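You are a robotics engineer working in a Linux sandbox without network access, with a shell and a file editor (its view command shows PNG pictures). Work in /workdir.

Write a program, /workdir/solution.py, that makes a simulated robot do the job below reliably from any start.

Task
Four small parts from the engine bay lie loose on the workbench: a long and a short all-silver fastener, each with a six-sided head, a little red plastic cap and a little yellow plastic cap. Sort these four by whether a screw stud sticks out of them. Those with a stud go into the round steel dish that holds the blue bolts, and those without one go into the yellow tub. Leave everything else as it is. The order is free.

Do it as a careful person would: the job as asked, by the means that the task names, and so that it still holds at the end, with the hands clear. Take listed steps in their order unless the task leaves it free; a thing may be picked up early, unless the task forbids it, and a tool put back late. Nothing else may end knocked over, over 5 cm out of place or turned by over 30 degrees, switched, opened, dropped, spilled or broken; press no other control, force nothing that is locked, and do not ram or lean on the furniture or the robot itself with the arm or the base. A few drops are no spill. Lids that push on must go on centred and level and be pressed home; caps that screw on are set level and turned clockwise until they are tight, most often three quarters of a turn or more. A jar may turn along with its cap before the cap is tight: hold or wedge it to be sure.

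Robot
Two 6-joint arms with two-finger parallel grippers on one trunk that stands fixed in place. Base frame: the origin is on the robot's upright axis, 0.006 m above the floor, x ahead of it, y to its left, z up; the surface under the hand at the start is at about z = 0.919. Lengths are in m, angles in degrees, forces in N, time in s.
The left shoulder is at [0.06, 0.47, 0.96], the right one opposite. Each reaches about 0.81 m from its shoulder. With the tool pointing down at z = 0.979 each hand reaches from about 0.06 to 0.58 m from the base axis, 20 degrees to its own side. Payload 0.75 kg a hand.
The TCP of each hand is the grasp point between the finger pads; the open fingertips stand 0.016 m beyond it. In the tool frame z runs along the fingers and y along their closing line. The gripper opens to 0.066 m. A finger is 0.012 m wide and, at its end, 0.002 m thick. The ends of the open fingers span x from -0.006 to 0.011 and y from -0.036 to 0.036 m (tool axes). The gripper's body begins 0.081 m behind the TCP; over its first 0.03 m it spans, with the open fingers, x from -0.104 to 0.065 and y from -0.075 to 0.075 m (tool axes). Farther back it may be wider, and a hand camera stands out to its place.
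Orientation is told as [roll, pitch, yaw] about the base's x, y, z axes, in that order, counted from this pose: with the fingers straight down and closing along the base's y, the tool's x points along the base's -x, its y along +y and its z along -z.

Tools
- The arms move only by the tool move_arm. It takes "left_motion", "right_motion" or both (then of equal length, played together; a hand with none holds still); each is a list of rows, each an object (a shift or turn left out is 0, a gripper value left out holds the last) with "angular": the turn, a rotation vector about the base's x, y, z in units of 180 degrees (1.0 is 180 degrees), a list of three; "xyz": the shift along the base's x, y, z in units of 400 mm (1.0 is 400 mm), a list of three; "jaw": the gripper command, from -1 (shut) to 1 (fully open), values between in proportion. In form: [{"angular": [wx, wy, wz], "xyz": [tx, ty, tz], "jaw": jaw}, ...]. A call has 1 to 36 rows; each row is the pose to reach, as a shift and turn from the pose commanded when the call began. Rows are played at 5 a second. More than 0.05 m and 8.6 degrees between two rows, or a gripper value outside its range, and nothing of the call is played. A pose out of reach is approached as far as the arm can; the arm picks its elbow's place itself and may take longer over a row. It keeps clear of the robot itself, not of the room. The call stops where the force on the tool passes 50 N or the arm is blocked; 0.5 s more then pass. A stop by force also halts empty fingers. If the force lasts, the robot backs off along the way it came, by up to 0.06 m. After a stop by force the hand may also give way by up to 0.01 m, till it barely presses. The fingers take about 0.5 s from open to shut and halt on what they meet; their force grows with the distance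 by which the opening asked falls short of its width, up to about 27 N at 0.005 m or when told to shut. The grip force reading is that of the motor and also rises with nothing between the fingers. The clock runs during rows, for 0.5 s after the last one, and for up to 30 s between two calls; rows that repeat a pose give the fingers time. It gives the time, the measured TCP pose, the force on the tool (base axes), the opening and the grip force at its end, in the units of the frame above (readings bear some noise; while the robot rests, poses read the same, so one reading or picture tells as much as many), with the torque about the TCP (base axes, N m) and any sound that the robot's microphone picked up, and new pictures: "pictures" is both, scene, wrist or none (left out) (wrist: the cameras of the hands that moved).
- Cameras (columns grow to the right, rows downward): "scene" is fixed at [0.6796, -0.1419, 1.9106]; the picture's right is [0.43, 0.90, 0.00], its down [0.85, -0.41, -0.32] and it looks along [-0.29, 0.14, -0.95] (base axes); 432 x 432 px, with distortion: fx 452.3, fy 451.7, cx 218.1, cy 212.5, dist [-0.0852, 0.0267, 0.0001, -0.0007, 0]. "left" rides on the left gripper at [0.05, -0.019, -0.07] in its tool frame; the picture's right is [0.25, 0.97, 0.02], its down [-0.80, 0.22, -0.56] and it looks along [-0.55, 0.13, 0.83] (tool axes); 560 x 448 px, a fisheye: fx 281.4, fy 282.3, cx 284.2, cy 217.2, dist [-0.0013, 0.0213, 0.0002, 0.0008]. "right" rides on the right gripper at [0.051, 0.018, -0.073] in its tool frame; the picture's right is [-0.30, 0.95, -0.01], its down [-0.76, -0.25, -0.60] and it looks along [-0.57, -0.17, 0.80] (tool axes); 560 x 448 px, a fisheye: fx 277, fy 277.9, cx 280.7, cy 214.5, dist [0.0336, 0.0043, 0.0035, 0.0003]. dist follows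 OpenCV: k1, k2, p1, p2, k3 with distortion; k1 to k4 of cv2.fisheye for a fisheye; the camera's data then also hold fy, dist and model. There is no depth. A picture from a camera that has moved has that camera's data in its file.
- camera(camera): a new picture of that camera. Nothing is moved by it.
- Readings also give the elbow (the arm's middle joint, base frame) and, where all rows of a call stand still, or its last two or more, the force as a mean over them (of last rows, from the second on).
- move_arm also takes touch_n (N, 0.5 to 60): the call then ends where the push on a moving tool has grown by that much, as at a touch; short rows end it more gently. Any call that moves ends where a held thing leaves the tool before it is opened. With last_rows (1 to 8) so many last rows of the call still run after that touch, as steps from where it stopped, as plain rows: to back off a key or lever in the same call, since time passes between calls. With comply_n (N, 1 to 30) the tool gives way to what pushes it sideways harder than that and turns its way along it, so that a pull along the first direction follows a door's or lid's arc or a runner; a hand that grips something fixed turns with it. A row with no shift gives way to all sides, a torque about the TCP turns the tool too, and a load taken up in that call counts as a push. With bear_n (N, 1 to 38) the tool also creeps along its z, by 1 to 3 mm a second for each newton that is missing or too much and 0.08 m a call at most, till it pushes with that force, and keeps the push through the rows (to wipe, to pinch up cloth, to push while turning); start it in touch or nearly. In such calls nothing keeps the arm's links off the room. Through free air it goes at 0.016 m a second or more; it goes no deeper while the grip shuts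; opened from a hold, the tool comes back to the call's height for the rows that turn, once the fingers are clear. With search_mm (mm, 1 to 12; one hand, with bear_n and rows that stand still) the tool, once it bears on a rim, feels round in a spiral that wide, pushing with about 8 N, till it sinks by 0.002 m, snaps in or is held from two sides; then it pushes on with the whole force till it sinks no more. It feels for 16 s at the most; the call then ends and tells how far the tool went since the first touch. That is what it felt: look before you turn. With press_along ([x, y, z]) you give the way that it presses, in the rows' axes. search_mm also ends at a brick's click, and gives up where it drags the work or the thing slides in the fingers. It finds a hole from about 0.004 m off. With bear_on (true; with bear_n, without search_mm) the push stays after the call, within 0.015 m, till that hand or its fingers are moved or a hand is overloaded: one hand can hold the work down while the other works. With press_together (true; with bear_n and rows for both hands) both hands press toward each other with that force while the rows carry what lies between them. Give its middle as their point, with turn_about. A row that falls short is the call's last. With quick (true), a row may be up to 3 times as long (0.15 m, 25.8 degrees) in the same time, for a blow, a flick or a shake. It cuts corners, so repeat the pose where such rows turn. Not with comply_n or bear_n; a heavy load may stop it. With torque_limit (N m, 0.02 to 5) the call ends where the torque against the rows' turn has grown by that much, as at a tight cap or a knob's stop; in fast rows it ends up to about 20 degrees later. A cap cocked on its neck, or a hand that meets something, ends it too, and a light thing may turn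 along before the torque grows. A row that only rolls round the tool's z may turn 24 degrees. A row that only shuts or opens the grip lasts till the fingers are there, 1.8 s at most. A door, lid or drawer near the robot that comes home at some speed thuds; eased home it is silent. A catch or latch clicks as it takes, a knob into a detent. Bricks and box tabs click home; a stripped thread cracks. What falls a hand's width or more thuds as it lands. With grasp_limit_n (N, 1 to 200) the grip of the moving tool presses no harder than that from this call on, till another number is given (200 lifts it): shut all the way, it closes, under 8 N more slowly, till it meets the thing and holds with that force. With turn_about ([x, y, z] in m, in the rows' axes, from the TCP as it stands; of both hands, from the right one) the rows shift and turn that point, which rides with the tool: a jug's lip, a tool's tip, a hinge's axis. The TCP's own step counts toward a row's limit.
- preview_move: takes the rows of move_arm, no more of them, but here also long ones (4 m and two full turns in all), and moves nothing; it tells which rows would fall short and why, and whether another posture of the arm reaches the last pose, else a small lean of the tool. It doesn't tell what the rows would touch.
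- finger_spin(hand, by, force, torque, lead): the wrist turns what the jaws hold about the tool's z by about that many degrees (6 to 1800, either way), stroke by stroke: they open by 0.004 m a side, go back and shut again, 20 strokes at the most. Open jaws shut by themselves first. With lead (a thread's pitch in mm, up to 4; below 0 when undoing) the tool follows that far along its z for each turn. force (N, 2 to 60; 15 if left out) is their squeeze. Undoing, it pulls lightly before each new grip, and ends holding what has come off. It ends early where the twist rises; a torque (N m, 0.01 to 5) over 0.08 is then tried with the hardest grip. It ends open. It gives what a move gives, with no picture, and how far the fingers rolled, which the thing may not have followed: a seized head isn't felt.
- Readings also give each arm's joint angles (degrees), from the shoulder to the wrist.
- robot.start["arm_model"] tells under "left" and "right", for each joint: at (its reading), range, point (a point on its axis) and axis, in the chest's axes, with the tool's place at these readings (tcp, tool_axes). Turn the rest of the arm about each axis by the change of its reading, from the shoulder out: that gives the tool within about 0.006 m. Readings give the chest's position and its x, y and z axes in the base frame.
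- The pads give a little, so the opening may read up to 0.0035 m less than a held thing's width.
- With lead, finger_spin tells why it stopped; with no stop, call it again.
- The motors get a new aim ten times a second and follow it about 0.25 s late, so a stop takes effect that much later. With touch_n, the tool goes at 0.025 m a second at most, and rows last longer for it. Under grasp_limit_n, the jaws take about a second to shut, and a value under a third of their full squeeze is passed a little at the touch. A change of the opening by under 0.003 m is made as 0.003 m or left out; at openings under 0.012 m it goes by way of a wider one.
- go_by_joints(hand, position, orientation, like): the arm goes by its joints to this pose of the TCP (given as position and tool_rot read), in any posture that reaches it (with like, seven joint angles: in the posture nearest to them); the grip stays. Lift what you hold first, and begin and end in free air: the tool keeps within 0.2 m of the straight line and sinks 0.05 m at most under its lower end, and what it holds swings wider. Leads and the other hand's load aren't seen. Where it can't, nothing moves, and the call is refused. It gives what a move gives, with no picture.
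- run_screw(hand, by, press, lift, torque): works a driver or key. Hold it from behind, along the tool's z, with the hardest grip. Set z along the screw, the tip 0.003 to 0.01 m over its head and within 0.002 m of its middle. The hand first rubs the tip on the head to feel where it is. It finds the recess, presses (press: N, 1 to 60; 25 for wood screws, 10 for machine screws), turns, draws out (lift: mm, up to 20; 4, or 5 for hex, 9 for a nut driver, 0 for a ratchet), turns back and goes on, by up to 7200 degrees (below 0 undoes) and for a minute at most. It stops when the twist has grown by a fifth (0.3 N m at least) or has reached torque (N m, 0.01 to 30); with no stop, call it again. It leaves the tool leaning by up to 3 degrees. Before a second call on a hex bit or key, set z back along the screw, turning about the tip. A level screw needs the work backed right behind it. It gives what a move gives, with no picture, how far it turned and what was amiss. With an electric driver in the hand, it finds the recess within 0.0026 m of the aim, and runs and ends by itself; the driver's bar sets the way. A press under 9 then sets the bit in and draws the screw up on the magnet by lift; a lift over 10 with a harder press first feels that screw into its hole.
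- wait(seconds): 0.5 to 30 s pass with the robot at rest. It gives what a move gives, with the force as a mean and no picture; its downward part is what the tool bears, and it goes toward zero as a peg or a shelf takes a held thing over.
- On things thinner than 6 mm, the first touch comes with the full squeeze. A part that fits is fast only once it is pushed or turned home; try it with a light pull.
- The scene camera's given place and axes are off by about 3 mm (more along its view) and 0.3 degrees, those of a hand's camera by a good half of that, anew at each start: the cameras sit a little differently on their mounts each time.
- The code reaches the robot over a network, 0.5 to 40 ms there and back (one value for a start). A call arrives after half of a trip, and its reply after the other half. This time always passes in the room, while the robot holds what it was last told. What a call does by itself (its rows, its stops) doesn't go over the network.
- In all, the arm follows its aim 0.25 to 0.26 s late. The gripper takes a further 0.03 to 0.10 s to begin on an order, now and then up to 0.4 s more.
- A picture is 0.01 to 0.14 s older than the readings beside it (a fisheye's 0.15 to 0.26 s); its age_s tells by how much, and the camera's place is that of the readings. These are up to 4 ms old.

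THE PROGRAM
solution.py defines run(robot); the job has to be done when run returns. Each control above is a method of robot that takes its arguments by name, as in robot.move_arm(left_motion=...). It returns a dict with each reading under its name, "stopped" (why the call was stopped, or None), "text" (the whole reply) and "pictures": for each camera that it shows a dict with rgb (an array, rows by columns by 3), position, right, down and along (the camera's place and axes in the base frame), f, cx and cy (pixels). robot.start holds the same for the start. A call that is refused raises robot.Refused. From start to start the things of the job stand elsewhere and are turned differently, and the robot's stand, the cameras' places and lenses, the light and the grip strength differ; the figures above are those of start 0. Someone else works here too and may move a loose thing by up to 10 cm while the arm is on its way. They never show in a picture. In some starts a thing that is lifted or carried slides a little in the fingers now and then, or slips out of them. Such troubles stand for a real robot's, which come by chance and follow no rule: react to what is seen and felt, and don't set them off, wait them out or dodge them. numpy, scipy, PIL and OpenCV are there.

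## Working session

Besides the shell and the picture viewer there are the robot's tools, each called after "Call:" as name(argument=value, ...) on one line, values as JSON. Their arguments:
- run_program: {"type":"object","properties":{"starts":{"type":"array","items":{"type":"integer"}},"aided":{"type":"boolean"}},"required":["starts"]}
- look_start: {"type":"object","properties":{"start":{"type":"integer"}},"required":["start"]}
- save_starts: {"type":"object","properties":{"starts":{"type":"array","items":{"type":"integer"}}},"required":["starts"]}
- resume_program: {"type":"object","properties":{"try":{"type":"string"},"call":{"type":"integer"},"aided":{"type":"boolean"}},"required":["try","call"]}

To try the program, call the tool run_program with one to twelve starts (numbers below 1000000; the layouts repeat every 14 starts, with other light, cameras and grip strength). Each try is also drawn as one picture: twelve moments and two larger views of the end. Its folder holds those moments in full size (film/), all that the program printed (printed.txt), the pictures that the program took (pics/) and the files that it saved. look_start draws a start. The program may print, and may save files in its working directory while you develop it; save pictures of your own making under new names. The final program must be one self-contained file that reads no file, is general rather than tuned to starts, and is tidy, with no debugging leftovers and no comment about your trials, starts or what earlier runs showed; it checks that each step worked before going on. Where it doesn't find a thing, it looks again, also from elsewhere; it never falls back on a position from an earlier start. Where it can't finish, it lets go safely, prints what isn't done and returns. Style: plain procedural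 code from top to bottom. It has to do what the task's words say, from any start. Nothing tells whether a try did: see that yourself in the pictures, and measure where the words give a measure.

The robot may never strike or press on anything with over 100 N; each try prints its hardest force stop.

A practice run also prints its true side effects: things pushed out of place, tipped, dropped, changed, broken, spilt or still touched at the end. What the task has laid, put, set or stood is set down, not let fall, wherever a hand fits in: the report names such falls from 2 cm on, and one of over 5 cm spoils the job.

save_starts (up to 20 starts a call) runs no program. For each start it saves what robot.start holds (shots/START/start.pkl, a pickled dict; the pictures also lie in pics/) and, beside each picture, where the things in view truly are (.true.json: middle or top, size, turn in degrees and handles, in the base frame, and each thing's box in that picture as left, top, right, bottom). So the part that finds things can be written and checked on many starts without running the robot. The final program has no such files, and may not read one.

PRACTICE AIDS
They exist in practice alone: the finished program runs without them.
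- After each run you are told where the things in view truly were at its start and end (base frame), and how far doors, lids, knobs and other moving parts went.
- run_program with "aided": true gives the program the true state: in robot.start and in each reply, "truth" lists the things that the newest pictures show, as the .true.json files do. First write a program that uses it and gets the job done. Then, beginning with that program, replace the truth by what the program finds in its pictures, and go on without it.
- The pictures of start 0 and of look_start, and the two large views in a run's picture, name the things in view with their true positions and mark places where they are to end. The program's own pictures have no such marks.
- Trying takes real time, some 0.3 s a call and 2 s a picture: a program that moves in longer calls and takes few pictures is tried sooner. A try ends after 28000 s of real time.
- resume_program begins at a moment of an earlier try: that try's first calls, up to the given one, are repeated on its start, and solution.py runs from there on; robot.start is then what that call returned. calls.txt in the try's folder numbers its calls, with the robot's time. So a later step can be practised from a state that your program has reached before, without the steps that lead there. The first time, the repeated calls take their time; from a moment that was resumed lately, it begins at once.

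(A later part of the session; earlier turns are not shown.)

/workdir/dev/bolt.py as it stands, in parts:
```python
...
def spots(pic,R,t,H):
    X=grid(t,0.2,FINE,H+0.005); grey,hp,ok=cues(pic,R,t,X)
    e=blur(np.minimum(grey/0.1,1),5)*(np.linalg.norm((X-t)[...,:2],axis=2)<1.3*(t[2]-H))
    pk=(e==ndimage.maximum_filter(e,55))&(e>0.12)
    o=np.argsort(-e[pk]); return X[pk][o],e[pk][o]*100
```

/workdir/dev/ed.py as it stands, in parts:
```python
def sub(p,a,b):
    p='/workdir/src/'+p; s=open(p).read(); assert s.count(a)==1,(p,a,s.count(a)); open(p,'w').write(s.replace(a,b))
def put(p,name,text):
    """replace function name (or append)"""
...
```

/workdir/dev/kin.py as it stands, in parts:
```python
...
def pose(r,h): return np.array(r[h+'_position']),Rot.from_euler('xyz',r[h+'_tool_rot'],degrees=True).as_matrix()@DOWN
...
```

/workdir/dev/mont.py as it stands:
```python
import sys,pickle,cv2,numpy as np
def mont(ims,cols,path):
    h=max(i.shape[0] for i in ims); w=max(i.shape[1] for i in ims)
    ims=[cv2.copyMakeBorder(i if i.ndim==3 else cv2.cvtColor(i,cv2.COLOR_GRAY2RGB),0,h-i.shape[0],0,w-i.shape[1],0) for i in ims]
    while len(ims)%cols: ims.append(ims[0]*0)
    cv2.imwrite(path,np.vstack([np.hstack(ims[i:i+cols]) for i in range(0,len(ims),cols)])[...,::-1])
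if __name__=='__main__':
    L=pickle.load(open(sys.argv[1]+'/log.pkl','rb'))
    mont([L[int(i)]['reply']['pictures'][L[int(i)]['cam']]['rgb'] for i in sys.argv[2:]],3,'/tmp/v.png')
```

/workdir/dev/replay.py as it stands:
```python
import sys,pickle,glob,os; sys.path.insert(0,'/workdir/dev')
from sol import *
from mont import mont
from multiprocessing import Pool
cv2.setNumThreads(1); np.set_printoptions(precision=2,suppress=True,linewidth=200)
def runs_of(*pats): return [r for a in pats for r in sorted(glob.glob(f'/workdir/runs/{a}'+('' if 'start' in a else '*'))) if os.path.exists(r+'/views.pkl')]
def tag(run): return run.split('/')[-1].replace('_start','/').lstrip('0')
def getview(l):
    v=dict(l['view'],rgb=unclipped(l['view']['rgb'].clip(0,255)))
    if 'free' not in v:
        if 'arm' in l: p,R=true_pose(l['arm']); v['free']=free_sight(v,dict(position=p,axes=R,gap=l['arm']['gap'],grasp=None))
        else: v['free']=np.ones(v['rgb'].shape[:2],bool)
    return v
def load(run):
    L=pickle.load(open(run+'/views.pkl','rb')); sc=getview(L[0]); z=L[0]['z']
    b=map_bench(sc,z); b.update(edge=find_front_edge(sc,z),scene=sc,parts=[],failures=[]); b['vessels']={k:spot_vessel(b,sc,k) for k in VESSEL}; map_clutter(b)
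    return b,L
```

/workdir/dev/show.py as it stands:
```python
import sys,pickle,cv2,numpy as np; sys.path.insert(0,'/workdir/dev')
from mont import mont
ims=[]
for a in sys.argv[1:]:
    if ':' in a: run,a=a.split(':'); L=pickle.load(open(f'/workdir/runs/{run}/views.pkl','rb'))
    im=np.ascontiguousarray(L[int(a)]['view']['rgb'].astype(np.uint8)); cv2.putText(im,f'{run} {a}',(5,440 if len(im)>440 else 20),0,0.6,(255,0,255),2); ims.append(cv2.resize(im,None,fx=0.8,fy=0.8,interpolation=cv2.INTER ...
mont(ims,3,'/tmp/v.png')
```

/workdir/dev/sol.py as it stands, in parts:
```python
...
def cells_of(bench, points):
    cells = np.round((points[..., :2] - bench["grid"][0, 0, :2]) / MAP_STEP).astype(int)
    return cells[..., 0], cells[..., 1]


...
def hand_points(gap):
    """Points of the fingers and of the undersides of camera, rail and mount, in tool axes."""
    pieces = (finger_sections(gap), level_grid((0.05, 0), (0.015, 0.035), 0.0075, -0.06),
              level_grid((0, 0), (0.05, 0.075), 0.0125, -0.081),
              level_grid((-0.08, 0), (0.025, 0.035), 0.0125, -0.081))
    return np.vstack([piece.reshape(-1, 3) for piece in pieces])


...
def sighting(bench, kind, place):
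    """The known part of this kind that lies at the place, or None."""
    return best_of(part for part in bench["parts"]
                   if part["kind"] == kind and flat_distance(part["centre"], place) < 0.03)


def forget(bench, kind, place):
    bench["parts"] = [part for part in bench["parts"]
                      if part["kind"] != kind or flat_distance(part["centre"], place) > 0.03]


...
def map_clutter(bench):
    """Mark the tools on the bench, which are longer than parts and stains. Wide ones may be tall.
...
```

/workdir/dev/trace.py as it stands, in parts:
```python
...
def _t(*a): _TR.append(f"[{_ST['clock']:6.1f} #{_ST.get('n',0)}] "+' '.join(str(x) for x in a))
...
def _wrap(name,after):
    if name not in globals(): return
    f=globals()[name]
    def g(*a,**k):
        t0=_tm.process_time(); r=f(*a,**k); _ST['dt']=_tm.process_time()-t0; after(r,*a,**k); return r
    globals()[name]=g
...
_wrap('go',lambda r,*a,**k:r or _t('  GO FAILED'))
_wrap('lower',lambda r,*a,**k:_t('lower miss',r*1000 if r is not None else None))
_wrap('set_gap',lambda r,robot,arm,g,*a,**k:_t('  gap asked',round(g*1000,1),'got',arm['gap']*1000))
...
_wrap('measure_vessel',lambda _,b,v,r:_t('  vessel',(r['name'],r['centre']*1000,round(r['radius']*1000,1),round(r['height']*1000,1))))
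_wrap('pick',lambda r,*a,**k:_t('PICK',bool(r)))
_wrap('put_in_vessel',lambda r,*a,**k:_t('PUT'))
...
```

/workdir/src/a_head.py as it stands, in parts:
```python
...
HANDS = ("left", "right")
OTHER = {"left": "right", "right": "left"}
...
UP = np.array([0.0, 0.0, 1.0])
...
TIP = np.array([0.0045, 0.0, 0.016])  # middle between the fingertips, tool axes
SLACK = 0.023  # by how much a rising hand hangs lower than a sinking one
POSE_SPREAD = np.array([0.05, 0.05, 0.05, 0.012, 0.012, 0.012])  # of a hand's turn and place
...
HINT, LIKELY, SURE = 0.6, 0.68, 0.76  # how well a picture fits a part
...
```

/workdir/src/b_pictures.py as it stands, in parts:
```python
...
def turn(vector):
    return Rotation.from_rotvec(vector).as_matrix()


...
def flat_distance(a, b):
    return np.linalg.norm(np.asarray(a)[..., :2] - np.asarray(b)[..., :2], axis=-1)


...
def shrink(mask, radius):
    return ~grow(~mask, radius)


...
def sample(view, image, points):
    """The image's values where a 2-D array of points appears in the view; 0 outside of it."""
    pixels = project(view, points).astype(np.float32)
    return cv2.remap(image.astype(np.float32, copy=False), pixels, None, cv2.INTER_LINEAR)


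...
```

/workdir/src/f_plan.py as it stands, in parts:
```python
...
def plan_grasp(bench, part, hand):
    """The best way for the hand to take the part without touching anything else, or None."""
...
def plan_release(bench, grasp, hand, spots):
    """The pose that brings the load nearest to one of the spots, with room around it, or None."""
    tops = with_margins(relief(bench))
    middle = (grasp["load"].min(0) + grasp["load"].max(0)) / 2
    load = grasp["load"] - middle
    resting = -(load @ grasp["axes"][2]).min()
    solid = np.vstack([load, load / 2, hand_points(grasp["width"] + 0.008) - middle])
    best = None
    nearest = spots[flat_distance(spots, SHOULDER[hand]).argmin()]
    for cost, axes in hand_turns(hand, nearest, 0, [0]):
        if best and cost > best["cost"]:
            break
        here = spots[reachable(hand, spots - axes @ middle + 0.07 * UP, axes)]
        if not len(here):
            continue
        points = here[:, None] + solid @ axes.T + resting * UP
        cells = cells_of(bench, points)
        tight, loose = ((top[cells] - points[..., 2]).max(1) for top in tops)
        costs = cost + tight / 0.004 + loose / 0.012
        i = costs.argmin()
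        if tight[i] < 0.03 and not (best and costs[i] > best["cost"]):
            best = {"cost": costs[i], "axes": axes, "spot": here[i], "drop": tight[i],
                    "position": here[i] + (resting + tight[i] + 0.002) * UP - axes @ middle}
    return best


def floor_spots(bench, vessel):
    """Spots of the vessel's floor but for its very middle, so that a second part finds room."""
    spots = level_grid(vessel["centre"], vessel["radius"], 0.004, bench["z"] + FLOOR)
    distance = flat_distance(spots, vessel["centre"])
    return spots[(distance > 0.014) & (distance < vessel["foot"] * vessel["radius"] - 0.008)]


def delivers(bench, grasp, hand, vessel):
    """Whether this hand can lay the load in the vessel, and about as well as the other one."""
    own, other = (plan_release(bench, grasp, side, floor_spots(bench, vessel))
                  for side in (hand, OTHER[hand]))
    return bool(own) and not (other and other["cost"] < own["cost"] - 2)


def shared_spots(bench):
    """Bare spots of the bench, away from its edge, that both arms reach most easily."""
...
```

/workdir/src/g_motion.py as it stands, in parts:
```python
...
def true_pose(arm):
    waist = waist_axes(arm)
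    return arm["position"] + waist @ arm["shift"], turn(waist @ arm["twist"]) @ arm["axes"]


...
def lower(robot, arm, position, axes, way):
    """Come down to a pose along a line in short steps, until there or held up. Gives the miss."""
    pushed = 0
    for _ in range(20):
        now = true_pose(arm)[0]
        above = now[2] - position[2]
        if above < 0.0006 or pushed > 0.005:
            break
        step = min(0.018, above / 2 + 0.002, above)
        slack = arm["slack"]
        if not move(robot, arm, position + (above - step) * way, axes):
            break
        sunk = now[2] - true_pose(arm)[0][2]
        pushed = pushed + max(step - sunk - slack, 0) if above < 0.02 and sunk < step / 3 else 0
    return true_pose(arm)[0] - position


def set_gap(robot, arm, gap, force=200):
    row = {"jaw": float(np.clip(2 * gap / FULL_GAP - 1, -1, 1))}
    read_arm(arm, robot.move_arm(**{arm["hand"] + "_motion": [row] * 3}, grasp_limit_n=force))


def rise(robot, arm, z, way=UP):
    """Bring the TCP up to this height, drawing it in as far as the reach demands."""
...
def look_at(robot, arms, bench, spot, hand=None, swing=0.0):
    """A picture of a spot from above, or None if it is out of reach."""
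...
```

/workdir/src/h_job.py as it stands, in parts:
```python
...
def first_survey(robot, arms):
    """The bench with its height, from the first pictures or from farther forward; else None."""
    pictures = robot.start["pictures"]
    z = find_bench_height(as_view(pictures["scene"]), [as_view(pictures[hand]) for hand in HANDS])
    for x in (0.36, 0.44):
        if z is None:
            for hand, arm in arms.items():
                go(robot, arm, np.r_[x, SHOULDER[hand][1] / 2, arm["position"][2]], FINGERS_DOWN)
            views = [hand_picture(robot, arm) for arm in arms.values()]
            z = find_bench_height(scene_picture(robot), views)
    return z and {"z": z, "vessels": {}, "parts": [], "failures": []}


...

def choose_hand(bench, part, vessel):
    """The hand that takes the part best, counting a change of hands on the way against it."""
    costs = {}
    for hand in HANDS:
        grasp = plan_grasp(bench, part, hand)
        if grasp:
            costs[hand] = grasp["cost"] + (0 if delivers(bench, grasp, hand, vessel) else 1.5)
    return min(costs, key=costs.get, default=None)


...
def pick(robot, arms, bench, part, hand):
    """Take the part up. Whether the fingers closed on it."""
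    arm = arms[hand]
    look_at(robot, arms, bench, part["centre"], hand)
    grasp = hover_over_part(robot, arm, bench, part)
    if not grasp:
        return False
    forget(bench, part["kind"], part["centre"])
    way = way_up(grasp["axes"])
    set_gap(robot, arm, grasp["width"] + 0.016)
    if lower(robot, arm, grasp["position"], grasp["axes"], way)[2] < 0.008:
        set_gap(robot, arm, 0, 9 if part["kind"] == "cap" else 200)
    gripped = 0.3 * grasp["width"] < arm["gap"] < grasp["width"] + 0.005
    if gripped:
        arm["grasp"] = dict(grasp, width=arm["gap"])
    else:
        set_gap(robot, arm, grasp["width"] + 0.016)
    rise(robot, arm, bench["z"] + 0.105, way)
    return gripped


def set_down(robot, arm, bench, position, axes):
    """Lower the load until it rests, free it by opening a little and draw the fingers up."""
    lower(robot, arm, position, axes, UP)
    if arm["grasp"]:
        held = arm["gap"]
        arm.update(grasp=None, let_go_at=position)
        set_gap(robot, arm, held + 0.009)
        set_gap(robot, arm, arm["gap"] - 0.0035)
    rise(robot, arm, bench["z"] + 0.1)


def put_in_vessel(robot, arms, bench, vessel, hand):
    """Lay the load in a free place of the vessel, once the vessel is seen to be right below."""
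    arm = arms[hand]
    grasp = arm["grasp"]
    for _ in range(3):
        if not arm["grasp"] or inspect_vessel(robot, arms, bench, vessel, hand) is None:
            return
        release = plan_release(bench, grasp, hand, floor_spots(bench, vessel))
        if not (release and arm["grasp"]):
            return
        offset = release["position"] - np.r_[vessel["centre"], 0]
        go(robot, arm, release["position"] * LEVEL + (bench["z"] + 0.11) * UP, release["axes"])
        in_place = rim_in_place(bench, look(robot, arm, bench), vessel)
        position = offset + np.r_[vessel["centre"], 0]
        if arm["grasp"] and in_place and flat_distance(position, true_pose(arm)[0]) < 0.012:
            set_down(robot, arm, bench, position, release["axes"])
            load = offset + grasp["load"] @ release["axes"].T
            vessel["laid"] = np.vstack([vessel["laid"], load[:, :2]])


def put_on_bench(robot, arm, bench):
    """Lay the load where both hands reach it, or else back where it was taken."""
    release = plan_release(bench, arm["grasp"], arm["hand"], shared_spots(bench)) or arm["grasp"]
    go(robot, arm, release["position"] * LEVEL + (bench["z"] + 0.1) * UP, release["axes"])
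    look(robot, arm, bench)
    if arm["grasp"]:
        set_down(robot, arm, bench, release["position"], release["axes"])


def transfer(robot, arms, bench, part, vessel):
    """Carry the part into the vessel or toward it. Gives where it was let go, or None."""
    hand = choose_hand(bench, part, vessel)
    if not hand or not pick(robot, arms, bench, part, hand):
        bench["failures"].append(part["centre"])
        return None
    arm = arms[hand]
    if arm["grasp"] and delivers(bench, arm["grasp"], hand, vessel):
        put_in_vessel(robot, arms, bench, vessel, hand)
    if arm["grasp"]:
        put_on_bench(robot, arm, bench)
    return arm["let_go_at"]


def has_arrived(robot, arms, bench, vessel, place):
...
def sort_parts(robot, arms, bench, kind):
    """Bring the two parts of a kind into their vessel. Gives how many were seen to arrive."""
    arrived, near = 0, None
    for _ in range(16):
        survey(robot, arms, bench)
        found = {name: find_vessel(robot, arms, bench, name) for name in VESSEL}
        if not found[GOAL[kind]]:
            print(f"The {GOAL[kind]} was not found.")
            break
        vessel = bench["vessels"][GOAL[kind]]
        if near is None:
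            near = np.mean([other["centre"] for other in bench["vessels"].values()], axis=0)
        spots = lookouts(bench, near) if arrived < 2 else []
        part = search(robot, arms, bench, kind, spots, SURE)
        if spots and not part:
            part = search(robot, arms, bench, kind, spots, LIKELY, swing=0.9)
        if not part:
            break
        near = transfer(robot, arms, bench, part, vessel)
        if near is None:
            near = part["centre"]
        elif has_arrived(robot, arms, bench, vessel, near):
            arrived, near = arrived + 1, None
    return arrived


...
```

```bash
cd /workdir && grep " look " runs/010_start33/trace.txt | sed -n 30,72p | cut -c1-70 | awk '{printf "%s | ", $0} NR%2==0{print ""}' | sed 's/  */ /g'; python dev/show.py 010_start33:34 72 73 74
```

```text
[ 336.1 #217] look 35 right at [ 590.6 -213.8 130.4] q 0.74 shift [-2 | [ 339.2 #220] look 36 right at [ 568.4 -179.9 130.1] q 0.77 shift [-2 | 
[ 350.3 #224] look 37 left at [603.9 145. 128.8] q 0.69 shift [-3.4 | [ 360.6 #228] look 38 right at [331.4 -90. 132.8] q 0.79 shift [-1.3 | 
[ 364.8 #231] look 39 right at [ 571.6 -146.5 130.9] q 0.73 shift [-2 | [ 376.1 #235] look 40 left at [590.1 239.9 132.9] q 0.70 shift [-3.6 | 
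[ 387.1 #239] look 41 right at [523.3 -94.2 129.4] q 0.79 shift [-2.1 | [ 390.5 #242] look 42 right at [450.6 -80.1 132.2] q 0.85 shift [-1.6 | 
[ 401.1 #246] look 43 left at [517.7 85.5 131.8] q 0.82 shift [-3.4 | [ 411.6 #250] look 44 right at [ 538.7 -185.9 131.6] q 0.79 shift [-1 | 
[ 422.1 #254] look 45 left at [436.2 57.7 133.7] q 0.83 shift [-3.4 - | [ 431.8 #258] look 46 right at [ 455.5 -177.5 131.4] q 0.83 shift [-1 | 
[ 436.2 #261] look 47 right at [ 601.8 -107.5 129.6] q 0.70 shift [-3 | [ 441.1 #264] look 48 right at [352.9 -66.3 115.2] q 0.80 shift [-1.5 | 
[ 445.8 #267] look 49 right at [ 621.6 -196. 130.3] q 0.74 shift [-2 | [ 456.8 #271] look 50 left at [345.2 42.8 133.1] q 0.84 shift [-3.1 - | 
[ 460.9 #274] look 51 left at [531.3 165.6 128.8] q 0.84 shift [-3.8 - | [ 470.1 #278] look 52 right at [ 346.1 -176.6 130.5] q 0.82 shift [-1 | 
[ 474.4 #281] look 53 right at [ 566.4 -274.1 132.8] q 0.84 shift [-1 | [ 483.8 #285] look 54 left at [448.7 147.1 134.5] q 0.78 shift [-3.6 - | 
[ 492.5 #289] look 55 right at [ 458.9 -281.5 132.7] q 0.84 shift [-1 | [ 496.3 #292] look 56 right at [ 640.1 -285.5 130.7] q 0.78 shift [-2 | 
[ 505.9 #296] look 57 left at [338.8 149.4 133.5] q 0.87 shift [-3.5 - | [ 513.6 #300] look 58 right at [ 350.1 -283.3 132.5] q 0.81 shift [-1 | 
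[ 520.9 #304] look 59 left at [446.7 254.3 133.1] q 0.84 shift [-3.8 - | [ 529.2 #308] look 60 right at [ 566.8 -383. 132.4] q 0.89 shift [-1 | 
[ 532.1 #311] look 61 right at [ 470.2 -385.3 126.3] q 0.89 shift [-1 | [ 535.7 #314] look 62 right at [ 641.4 -382.3 132.2] q 0.78 shift [-2 | 
[ 544.2 #318] look 63 left at [333.7 256. 134.6] q 0.83 shift [-3.4 - | [ 550.7 #322] look 64 right at [ 350.2 -387. 135.3] q 0.83 shift [-1 | 
[ 555.1 #325] look 65 right at [ 584.3 -482.9 132.1] q 0.87 shift [-1 | [ 558.2 #328] look 66 right at [ 475.9 -493.5 124.9] q 0.89 shift [-0 | 
[ 561.9 #331] look 67 right at [ 641.5 -484.3 131.7] q 0.86 shift [-1 | [ 566.5 #334] look 68 right at [ 369.2 -490.8 131.2] q 0.86 shift [-0 | 
[ 571.0 #337] look 69 right at [ 637.3 -579.1 132.6] q 0.85 shift [-0 | [ 577.0 #340] look 70 right at [ 603.1 -208.6 131.2] q 0.75 shift [-2 | 
[ 582.6 #343] look 71 right at [ 597.8 -203.2 103.7] q 0.71 shift [-2 | [ 586.9 #347] look 72 right at [ 623.5 -202.1 107.1] q 0.74 shift [-2 | 
[ 601.6 #359] look 73 right at [369.6 -6.9 106. ] q 0.80 shift [-1.1 | [ 614.9 #373] look 74 right at [363.3 -22.1 135.2] q 0.80 shift [-1.1 | 
[ 629.2 #379] look 76 right at [355.1 -29.9 136.5] q 0.75 shift [-1.7 | [ 641.4 #383] look 77 left at [360.2 19.6 134.1] q 0.80 shift [-3. - | 
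[ 647.1 #387] look 78 left at [366.6 -5.8 99.9] q 0.81 shift [-3. - | 
```

View /tmp/v.png

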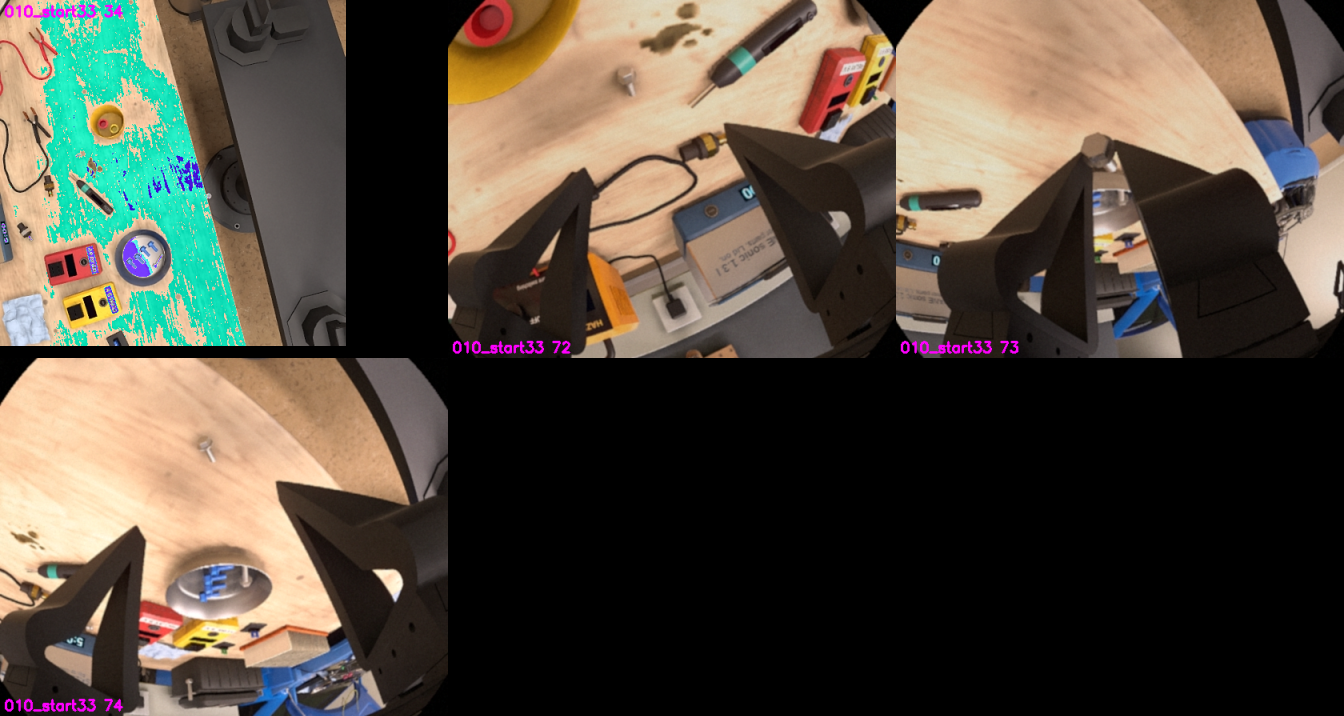

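```bash
cd /workdir && sed -i "s/L\[int(a)\]\['view'\]\['rgb'\].astype/L[int(a)]['view']['rgb'].clip(0,255).astype/" dev/show.py && cat dev/t_clutter.py && cat src/b_pictures.py | sed -n 60,110p && grep -A1 -E "look (35|49|70|72) " runs/010_start33/trace.txt | grep known | cut -c1-700
```

```text
from replay import *
def one(run):
    b,L=load(run); im=sample(b['scene'],b['scene']['rgb'],b['grid']).astype(np.uint8)
    for m,c in((b['clutter']>0,(0,255,0)),(b['maybe_tall'],(255,0,255))): im[m&~shrink(m,1)]=c
    for s in lookouts(b,(0.45,0)): cv2.circle(im,tuple(int(x) for x in cells_of(b,s)[::-1]),3,(0,0,255) if view_pose(b,nearer_hand(s),s) else (0,0,0),-1)
    im=im[190:520,130:-130].copy(); cv2.putText(im,tag(run),(5,20),0,0.6,(255,0,255),2); return im
if __name__=='__main__': mont(Pool(2).map(one,runs_of(*sys.argv[1:])),2,'/tmp/v.png')
    x, y, z = np.moveaxis((points - view["position"]) @ view["axes"], -1, 0)
    k = view["dist"]
    if view["model"] == "fisheye":
        radius = np.hypot(x, y) + 1e-12
        angle = np.arctan2(radius, z)
        gain = angle * np.polyval([k[3], k[2], k[1], k[0], 1], angle ** 2) / radius
        u, v = x * gain, y * gain
    else:
        x, y = x / z, y / z
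        square = x * x + y * y
        gain = np.polyval([k[4], k[1], k[0], 1], square)
        u = x * gain + 2 * k[2] * x * y + k[3] * (square + 2 * x * x)
        v = y * gain + 2 * k[3] * x * y + k[2] * (square + 2 * y * y)
    return np.stack([view["f"] * u + view["cx"], view["fy"] * v + view["cy"]], -1)


def project_down(view, points, z):
    """Where on the level z the points appear to lie."""
    rays = points - view["position"]
    return view["position"] + rays * (z - view["position"][2]) / rays[..., 2:]


def sample(view, image, points):
    """The image's values where a 2-D array of points appears in the view; 0 outside of it."""
    pixels = project(view, points).astype(np.float32)
    return cv2.remap(image.astype(np.float32, copy=False), pixels, None, cv2.INTER_LINEAR)


def level_grid(centre, half, step, z):
    nx, ny = np.round(np.broadcast_to(half, 2) / step).astype(int)
    x, y = np.mgrid[-nx:nx + 1, -ny:ny + 1] * step
    return np.dstack([x + centre[0], y + centre[1], np.full(x.shape, z)])


def tones(rgb):
    """Lightness, redness and yellowness as logarithms, counted from those of the wood."""
    red, green, blue = np.moveaxis(np.log(rgb + 4), -1, 0)
    values = np.stack([(red + green + blue) / 3, red - green, green - blue])
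    bright = values[0] >= np.percentile(values[0], 85) - 0.5
    return values - np.median(values[:, bright], axis=1)[:, None, None]


def colours(view):
    """Masks of the picture by colour."""
    light, redness, yellowness = tones(blur(view["rgb"], 0.8))
    return {"wood": (light > -0.8) & (abs(redness) < 0.14) & (abs(yellowness) < 0.24),
            "red": (redness > 0.3) & (yellowness < 0.5 * redness),
            "yellow": (yellowness > 0.3) & (redness < 0.25) & (redness > -0.4),
            "steel": redness + yellowness + 0.3 * np.minimum(light, 0) < -0.25,
            "blue": redness + yellowness < -0.55}

[ 336.1 #217]   known ['bolt [ 617.9 -118.7] yaw 249 size 24.0 sc 0.62', 'bolt [339.3 -87.5] yaw 264 size 22.0 sc 0.62', 'bolt [634.7 222.6] yaw 282 size 36.0 sc 0.61', 'bolt [664.1 102.9] yaw 276 size 36.0 sc 0.64', 'bolt [ 598.9 -163.1] yaw 90 size 28.0 sc 0.68', 'bolt [ 638.8 -184.1] yaw 3 size 22.0 sc 0.72']
[ 445.8 #267]   known ['bolt [646.  209.3] yaw 288 size 40.0 sc 0.62', 'bolt [ 615.4 -127.3] yaw 66 size 28.0 sc 0.63', 'bolt [ 600.7 -157.5] yaw 93 size 22.0 sc 0.64', 'bolt [ 638.5 -184.1] yaw 6 size 22.0 sc 0.82']
[ 577.0 #340]   known ['bolt [646.  209.3] yaw 288 size 40.0 sc 0.62', 'bolt [ 615.4 -127.3] yaw 66 size 28.0 sc 0.63', 'cap [707.6  72.7] yaw 0 size 12.3 sc 0.63', 'bolt [ 600.4 -167.4] yaw 90 size 34.0 sc 0.70', 'bolt [ 638.2 -184.2] yaw 6 size 24.0 sc 0.83']
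[ 586.9 #347]   known ['bolt [646.  209.3] yaw 288 size 40.0 sc 0.62', 'bolt [ 615.4 -127.3] yaw 66 size 28.0 sc 0.63', 'cap [707.6  72.7] yaw 0 size 12.3 sc 0.63', 'bolt [ 598.9 -162.6] yaw 90 size 28.0 sc 0.66', 'bolt [ 638.9 -184.4] yaw 6 size 22.0 sc 0.81']
```

```bash
cd /workdir/dev && sed -i "s/b\['grid'\]).astype/b['grid']).clip(0,255).astype/" t_clutter.py && cat > t_c2.py <<'E'
from replay import *
ims=[]
for a in sys.argv[1:]:
    run,i=a.split(':'); b,L=load('/workdir/runs/'+run)
    l=[l for l in L[:int(i)+1] if l['by']=='scene'][-1]; b['scene']=getview(l); b['vessels']=l['vessels']; map_clutter(b)
    im=sample(b['scene'],b['scene']['rgb'],b['grid']).clip(0,255).astype(np.uint8)
    c=cells_of(b,np.array(L[1]['truth']['flange bolt']['centre'])); w=np.s_[c[0]-50:c[0]+50,c[1]-50:c[1]+50]
    up=lambda m:cv2.resize(m[w].astype(np.uint8),None,fx=4,fy=4,interpolation=0)
    im=up(im)
    for m,c in((b['clutter']>0,(0,255,0)),(b['maybe_tall'],(255,0,255))): m=up(m)>0; im[m&~shrink(m,1)]=c
    ims.append(im)
mont(ims,3,'/tmp/v.png')
E
grep -n "cost 1[0-9]" ../runs/009_start19/trace.txt | grep grasp | cut -c1-150| head -2; grep -B3 "grasp.*cost 1[0-9]" ../runs/009_start19/trace.txt | grep -o "look [0-9]*" | head -1; OMP_NUM_THREADS=1 python t_c2.py 010_start33:70 009_start19:35 010_start33:0
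```

```text
374:[ 503.6 #314]   grasp right bolt [ 642.8 -188.8] yaw 6 size 22.0 sc 0.85 cost 11.66 [ -9. -42.  -8.] width 14.9 0.1s
379:[ 506.1 #316]   grasp right bolt [ 642.7 -188.6] yaw 6 size 22.0 sc 0.84 cost 11.33 [ -9. -42.  -8.] width 14.9 0.1s
look 72
```

View /tmp/v.png

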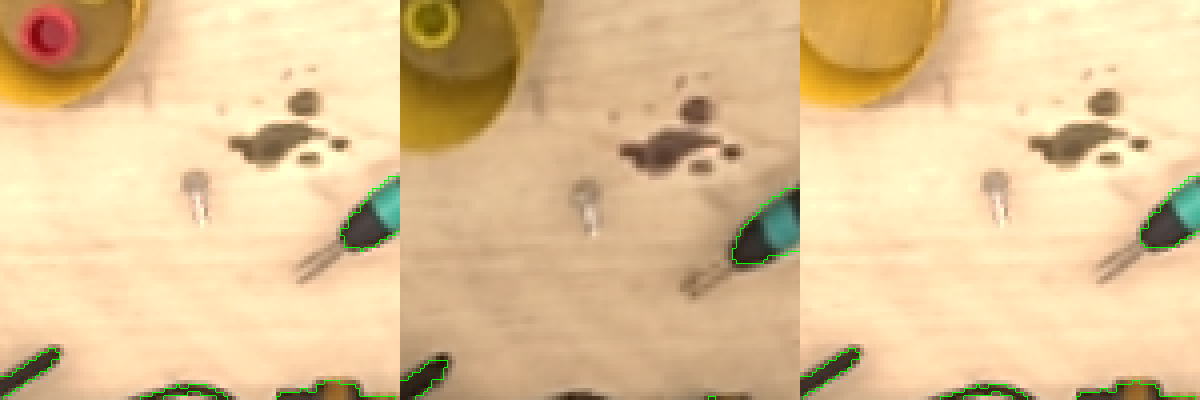

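```bash
cd /workdir && python - <<'E'
import glob,json,pickle,collections
C=collections.defaultdict(collections.Counter)
for f in glob.glob('shots/*/pics/*scene*.true.json'):
    T=json.load(open(f)); T=T if isinstance(T,list) else T.get('things',T)
    for t in T:
        if ('flange bolt' in t['name'] and 'blue' not in t['name']) or 'blanking' in t['name']: C[t['name']][t.get('tilt')]+=1
for f in glob.glob('runs/010*/views.pkl'):
    L=pickle.load(open(f,'rb'))
    for t in L[0]['truth'].values():
        if ('flange bolt' in t['name'] and 'blue' not in t['name']) or 'blanking' in t['name']: C[t['name']][t.get('tilt')]+=1
print(dict(C))
E
grep -h "TRUTH moved" runs/00[89]*/trace.txt runs/010*/trace.txt | grep -v "flange bolt\|blanking" | grep -v "steel bolt dish.*tilt [1-9]" | cut -c1-130 | head -20; ls runs/010_start33; cat dev/ed.py
```

```text
{'long flange bolt': Counter({9: 27, 10: 3}), 'flange bolt': Counter({12: 30}), 'red blanking cap': Counter({0: 30}), 'yellow blanking cap': Counter({0: 30})}
[ 435.2 #304]   TRUTH moved steel bolt dish [0.44, 0.165, 0.92] -> [0.434, 0.163, 0.92] tilt 0
[  38.0 #14]   TRUTH moved yellow bolt tub [0.491, -0.189, 0.838] -> [0.505, -0.135, 0.838] tilt 0
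[ 541.7 #345]   TRUTH moved steel bolt dish [0.459, 0.252, 0.952] -> [0.294, 0.438, 0.952] tilt 0
[ 640.5 #415]   TRUTH moved steel bolt dish [0.34, 0.443, 0.95] -> [0.453, 0.236, 0.956] tilt 0
[ 860.2 #549]   TRUTH moved steel bolt dish [0.462, 0.105, 0.86] -> [0.466, 0.13, 0.849] tilt 0
[  70.4 #46]   TRUTH moved yellow bolt tub [0.473, -0.494, 0.951] -> [0.473, -0.498, 0.951] tilt 0
[ 122.5 #88]   TRUTH moved yellow bolt tub [0.473, -0.498, 0.951] -> [0.48, -0.501, 0.951] tilt 0
[  35.2 #14]   TRUTH moved yellow bolt tub [0.609, -0.437, 0.957] -> [0.624, -0.504, 0.957] tilt 0
calls.txt
film
film.png
pics
printed.txt
solution.py
trace.txt
views.pkl
def sub(p,a,b):
    p='/workdir/src/'+p; s=open(p).read(); assert s.count(a)==1,(p,a,s.count(a)); open(p,'w').write(s.replace(a,b))
def put(p,name,text):
    """replace function name (or append)"""
    import re
    p='/workdir/src/'+p; s=open(p).read(); m=re.search(rf'^def {name}\(.*?(?=^\S|\Z)',s,re.S|re.M)
    text=text.strip('\n')
    if m: s=s[:m.start()]+(text+'\n\n\n' if text else '')+s[m.end():]
    else: s=s.rstrip('\n')+'\n\n\n'+text
    open(p,'w').write(s.rstrip('\n')+'\n\n')
```

```bash
cd /workdir/dev && python - <<'E'
from ed import *
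sub('f_plan.py',"solid = np.vstack([load, load / 2, hand_points(grasp[\"width\"] + 0.008) - middle])",
"fingers = hand_points(grasp[\"width\"] + 0.008) + [0, 0, TIP_CLEARANCE]\n    solid = np.vstack([load, load / 2, fingers - middle])")
sub('a_head.py',"SLACK = 0.023","TIP_CLEARANCE = 0.003  # keeps the thin fingertips from catching in a vessel's floor\nSLACK = 0.023")
put('f_plan.py','delivers','''
def delivery_cost(bench, part, hand, vessel):
    """What it costs this hand to take the part and lay it in the vessel."""
    grasp = plan_grasp(bench, part, hand)
    release = grasp and plan_release(bench, grasp, hand, floor_spots(bench, vessel))
    return grasp["cost"] + release["cost"] if release else np.inf


def relay_cost(bench, part, hand, vessel):
    """What it costs if this hand lays the part within reach of the other, which delivers it."""
    grasp = plan_grasp(bench, part, hand)
    release = grasp and plan_release(bench, grasp, hand, shared_spots(bench))
    if not release:
        return np.inf
    x, y, _ = release["axes"] @ grasp["axes"].T @ turn(part["yaw"] * UP)[:, 0]
    laid = dict(part, centre=release["spot"][:2], yaw=np.arctan2(y, x))
    repeats = sum(flat_distance(place, part["centre"]) < 0.04 for place in bench["relays"])
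    return grasp["cost"] + 1.5 + 5 * repeats + delivery_cost(bench, laid, OTHER[hand], vessel)
''')
put('h_job.py','choose_hand','''
def choose_way(bench, part, vessel):
    """The hand that is to take the part, or None, and whether it delivers the part itself."""
    costs = {(hand, direct): cost(bench, part, hand, vessel) for hand in HANDS
             for direct, cost in ((True, delivery_cost), (False, relay_cost))}
    return min((way for way in costs if costs[way] < np.inf), key=costs.get, default=(None, False))
''')
put('h_job.py','transfer','''
def transfer(robot, arms, bench, part, vessel):
    """Carry the part into the vessel or toward it. Gives where it was let go, or None."""
    hand, direct = choose_way(bench, part, vessel)
    if not hand or not pick(robot, arms, bench, part, hand):
        bench["failures"].append(part["centre"])
        return None
    arm = arms[hand]
    if direct:
        put_in_vessel(robot, arms, bench, vessel, hand)
    if arm["grasp"]:
        put_on_bench(robot, arm, bench)
    return arm["let_go_at"]
''')
sub('h_job.py','"failures": []}','"failures": [], "relays": []}')
put('h_job.py','search','''
def search(robot, arms, bench, kind, spots, needed, swings):
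    """A part that fits well from right above, or None. Hints are followed first, then the spots.

    What is merely likely is viewed again, with the hand swung round by the next angle.
    """
    passed = []
    while True:
        hints = [part["centre"] for part in sorted(bench["parts"], key=lambda part: -part["score"])
                 if part["kind"] == kind and (spots or part["score"] > needed)]
        left = [spot for spot in hints + spots
                if all(flat_distance(spot, other) > 0.02 for other in passed)]
        if not left:
            return None
        passed.append(left[0])
        for swing in swings:
            forget(bench, kind, left[0])
            look_at(robot, arms, bench, left[0], swing=swing)
            part = sighting(bench, kind, left[0])
            if not part or part["score"] < LIKELY:
                break
            if part["score"] >= needed:
                return part
''')
sub('h_job.py',"spots, SURE)","spots, SURE, (0, 0.9, -0.9))")
sub('h_job.py',"spots, LIKELY, swing=0.9)","spots, LIKELY, (0.9,))")
sub('g_motion.py',"if above < 0.0006 or pushed > 0.005:","if above < 0.0006 or pushed > 0.004 + above / 3:")
sub('g_motion.py',"if above < 0.02 and sunk < step / 3 else 0","if sunk < step / 3 else 0")
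sub('g_motion.py','''until there or held up. Gives the miss."""''','''until there or held up.

    Gives by how much the hand has stayed above the pose.
    """''')
sub('g_motion.py',"    return true_pose(arm)[0] - position\n","    return true_pose(arm)[0][2] - position[2]\n")
sub('h_job.py','''    if lower(robot, arm, grasp["position"], grasp["axes"], way)[2] < 0.008:
''','''    above = lower(robot, arm, grasp["position"], grasp["axes"], way)
    if above < 0.008:
''')
sub('h_job.py','dict(grasp, width=arm["gap"])','dict(grasp, width=arm["gap"], above=max(above, 0))')
put('h_job.py','set_down','''
def set_down(robot, arm, bench, position, axes, leeway):
    """Lower the load, free it by opening a little and draw the fingers up.

    If the hand is held up by more than the leeway, it keeps the load.
    """
    above = lower(robot, arm, position + arm["grasp"]["above"] * UP, axes, UP)
    if arm["grasp"] and above < leeway:
        arm.update(grasp=None, let_go_at=position)
        set_gap(robot, arm, arm["gap"] + 0.009)
        set_gap(robot, arm, arm["gap"] - 0.0035)
    rise(robot, arm, bench["z"] + 0.1)
''')
sub('h_job.py','''            set_down(robot, arm, bench, position, release["axes"])
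''','''            set_down(robot, arm, bench, position, release["axes"], 0.018)
''')
sub('h_job.py','''        set_down(robot, arm, bench, release["position"], release["axes"])
''','''        set_down(robot, arm, bench, release["position"], release["axes"], np.inf)
        bench["relays"].append(release["position"])
''')
s=open('trace.py').read()
s=s.replace("r*1000 if r is not None else None","round(r*1000,1)").replace("_wrap('pick'","_wrap('choose_way',lambda r,*a:_t('WAY',r))\n_wrap('pick'")
open('trace.py','w').write(s)
E
cd ..; dev/build.sh dev/trace.py; python -c "import solution"
```

```text
(no output)
```

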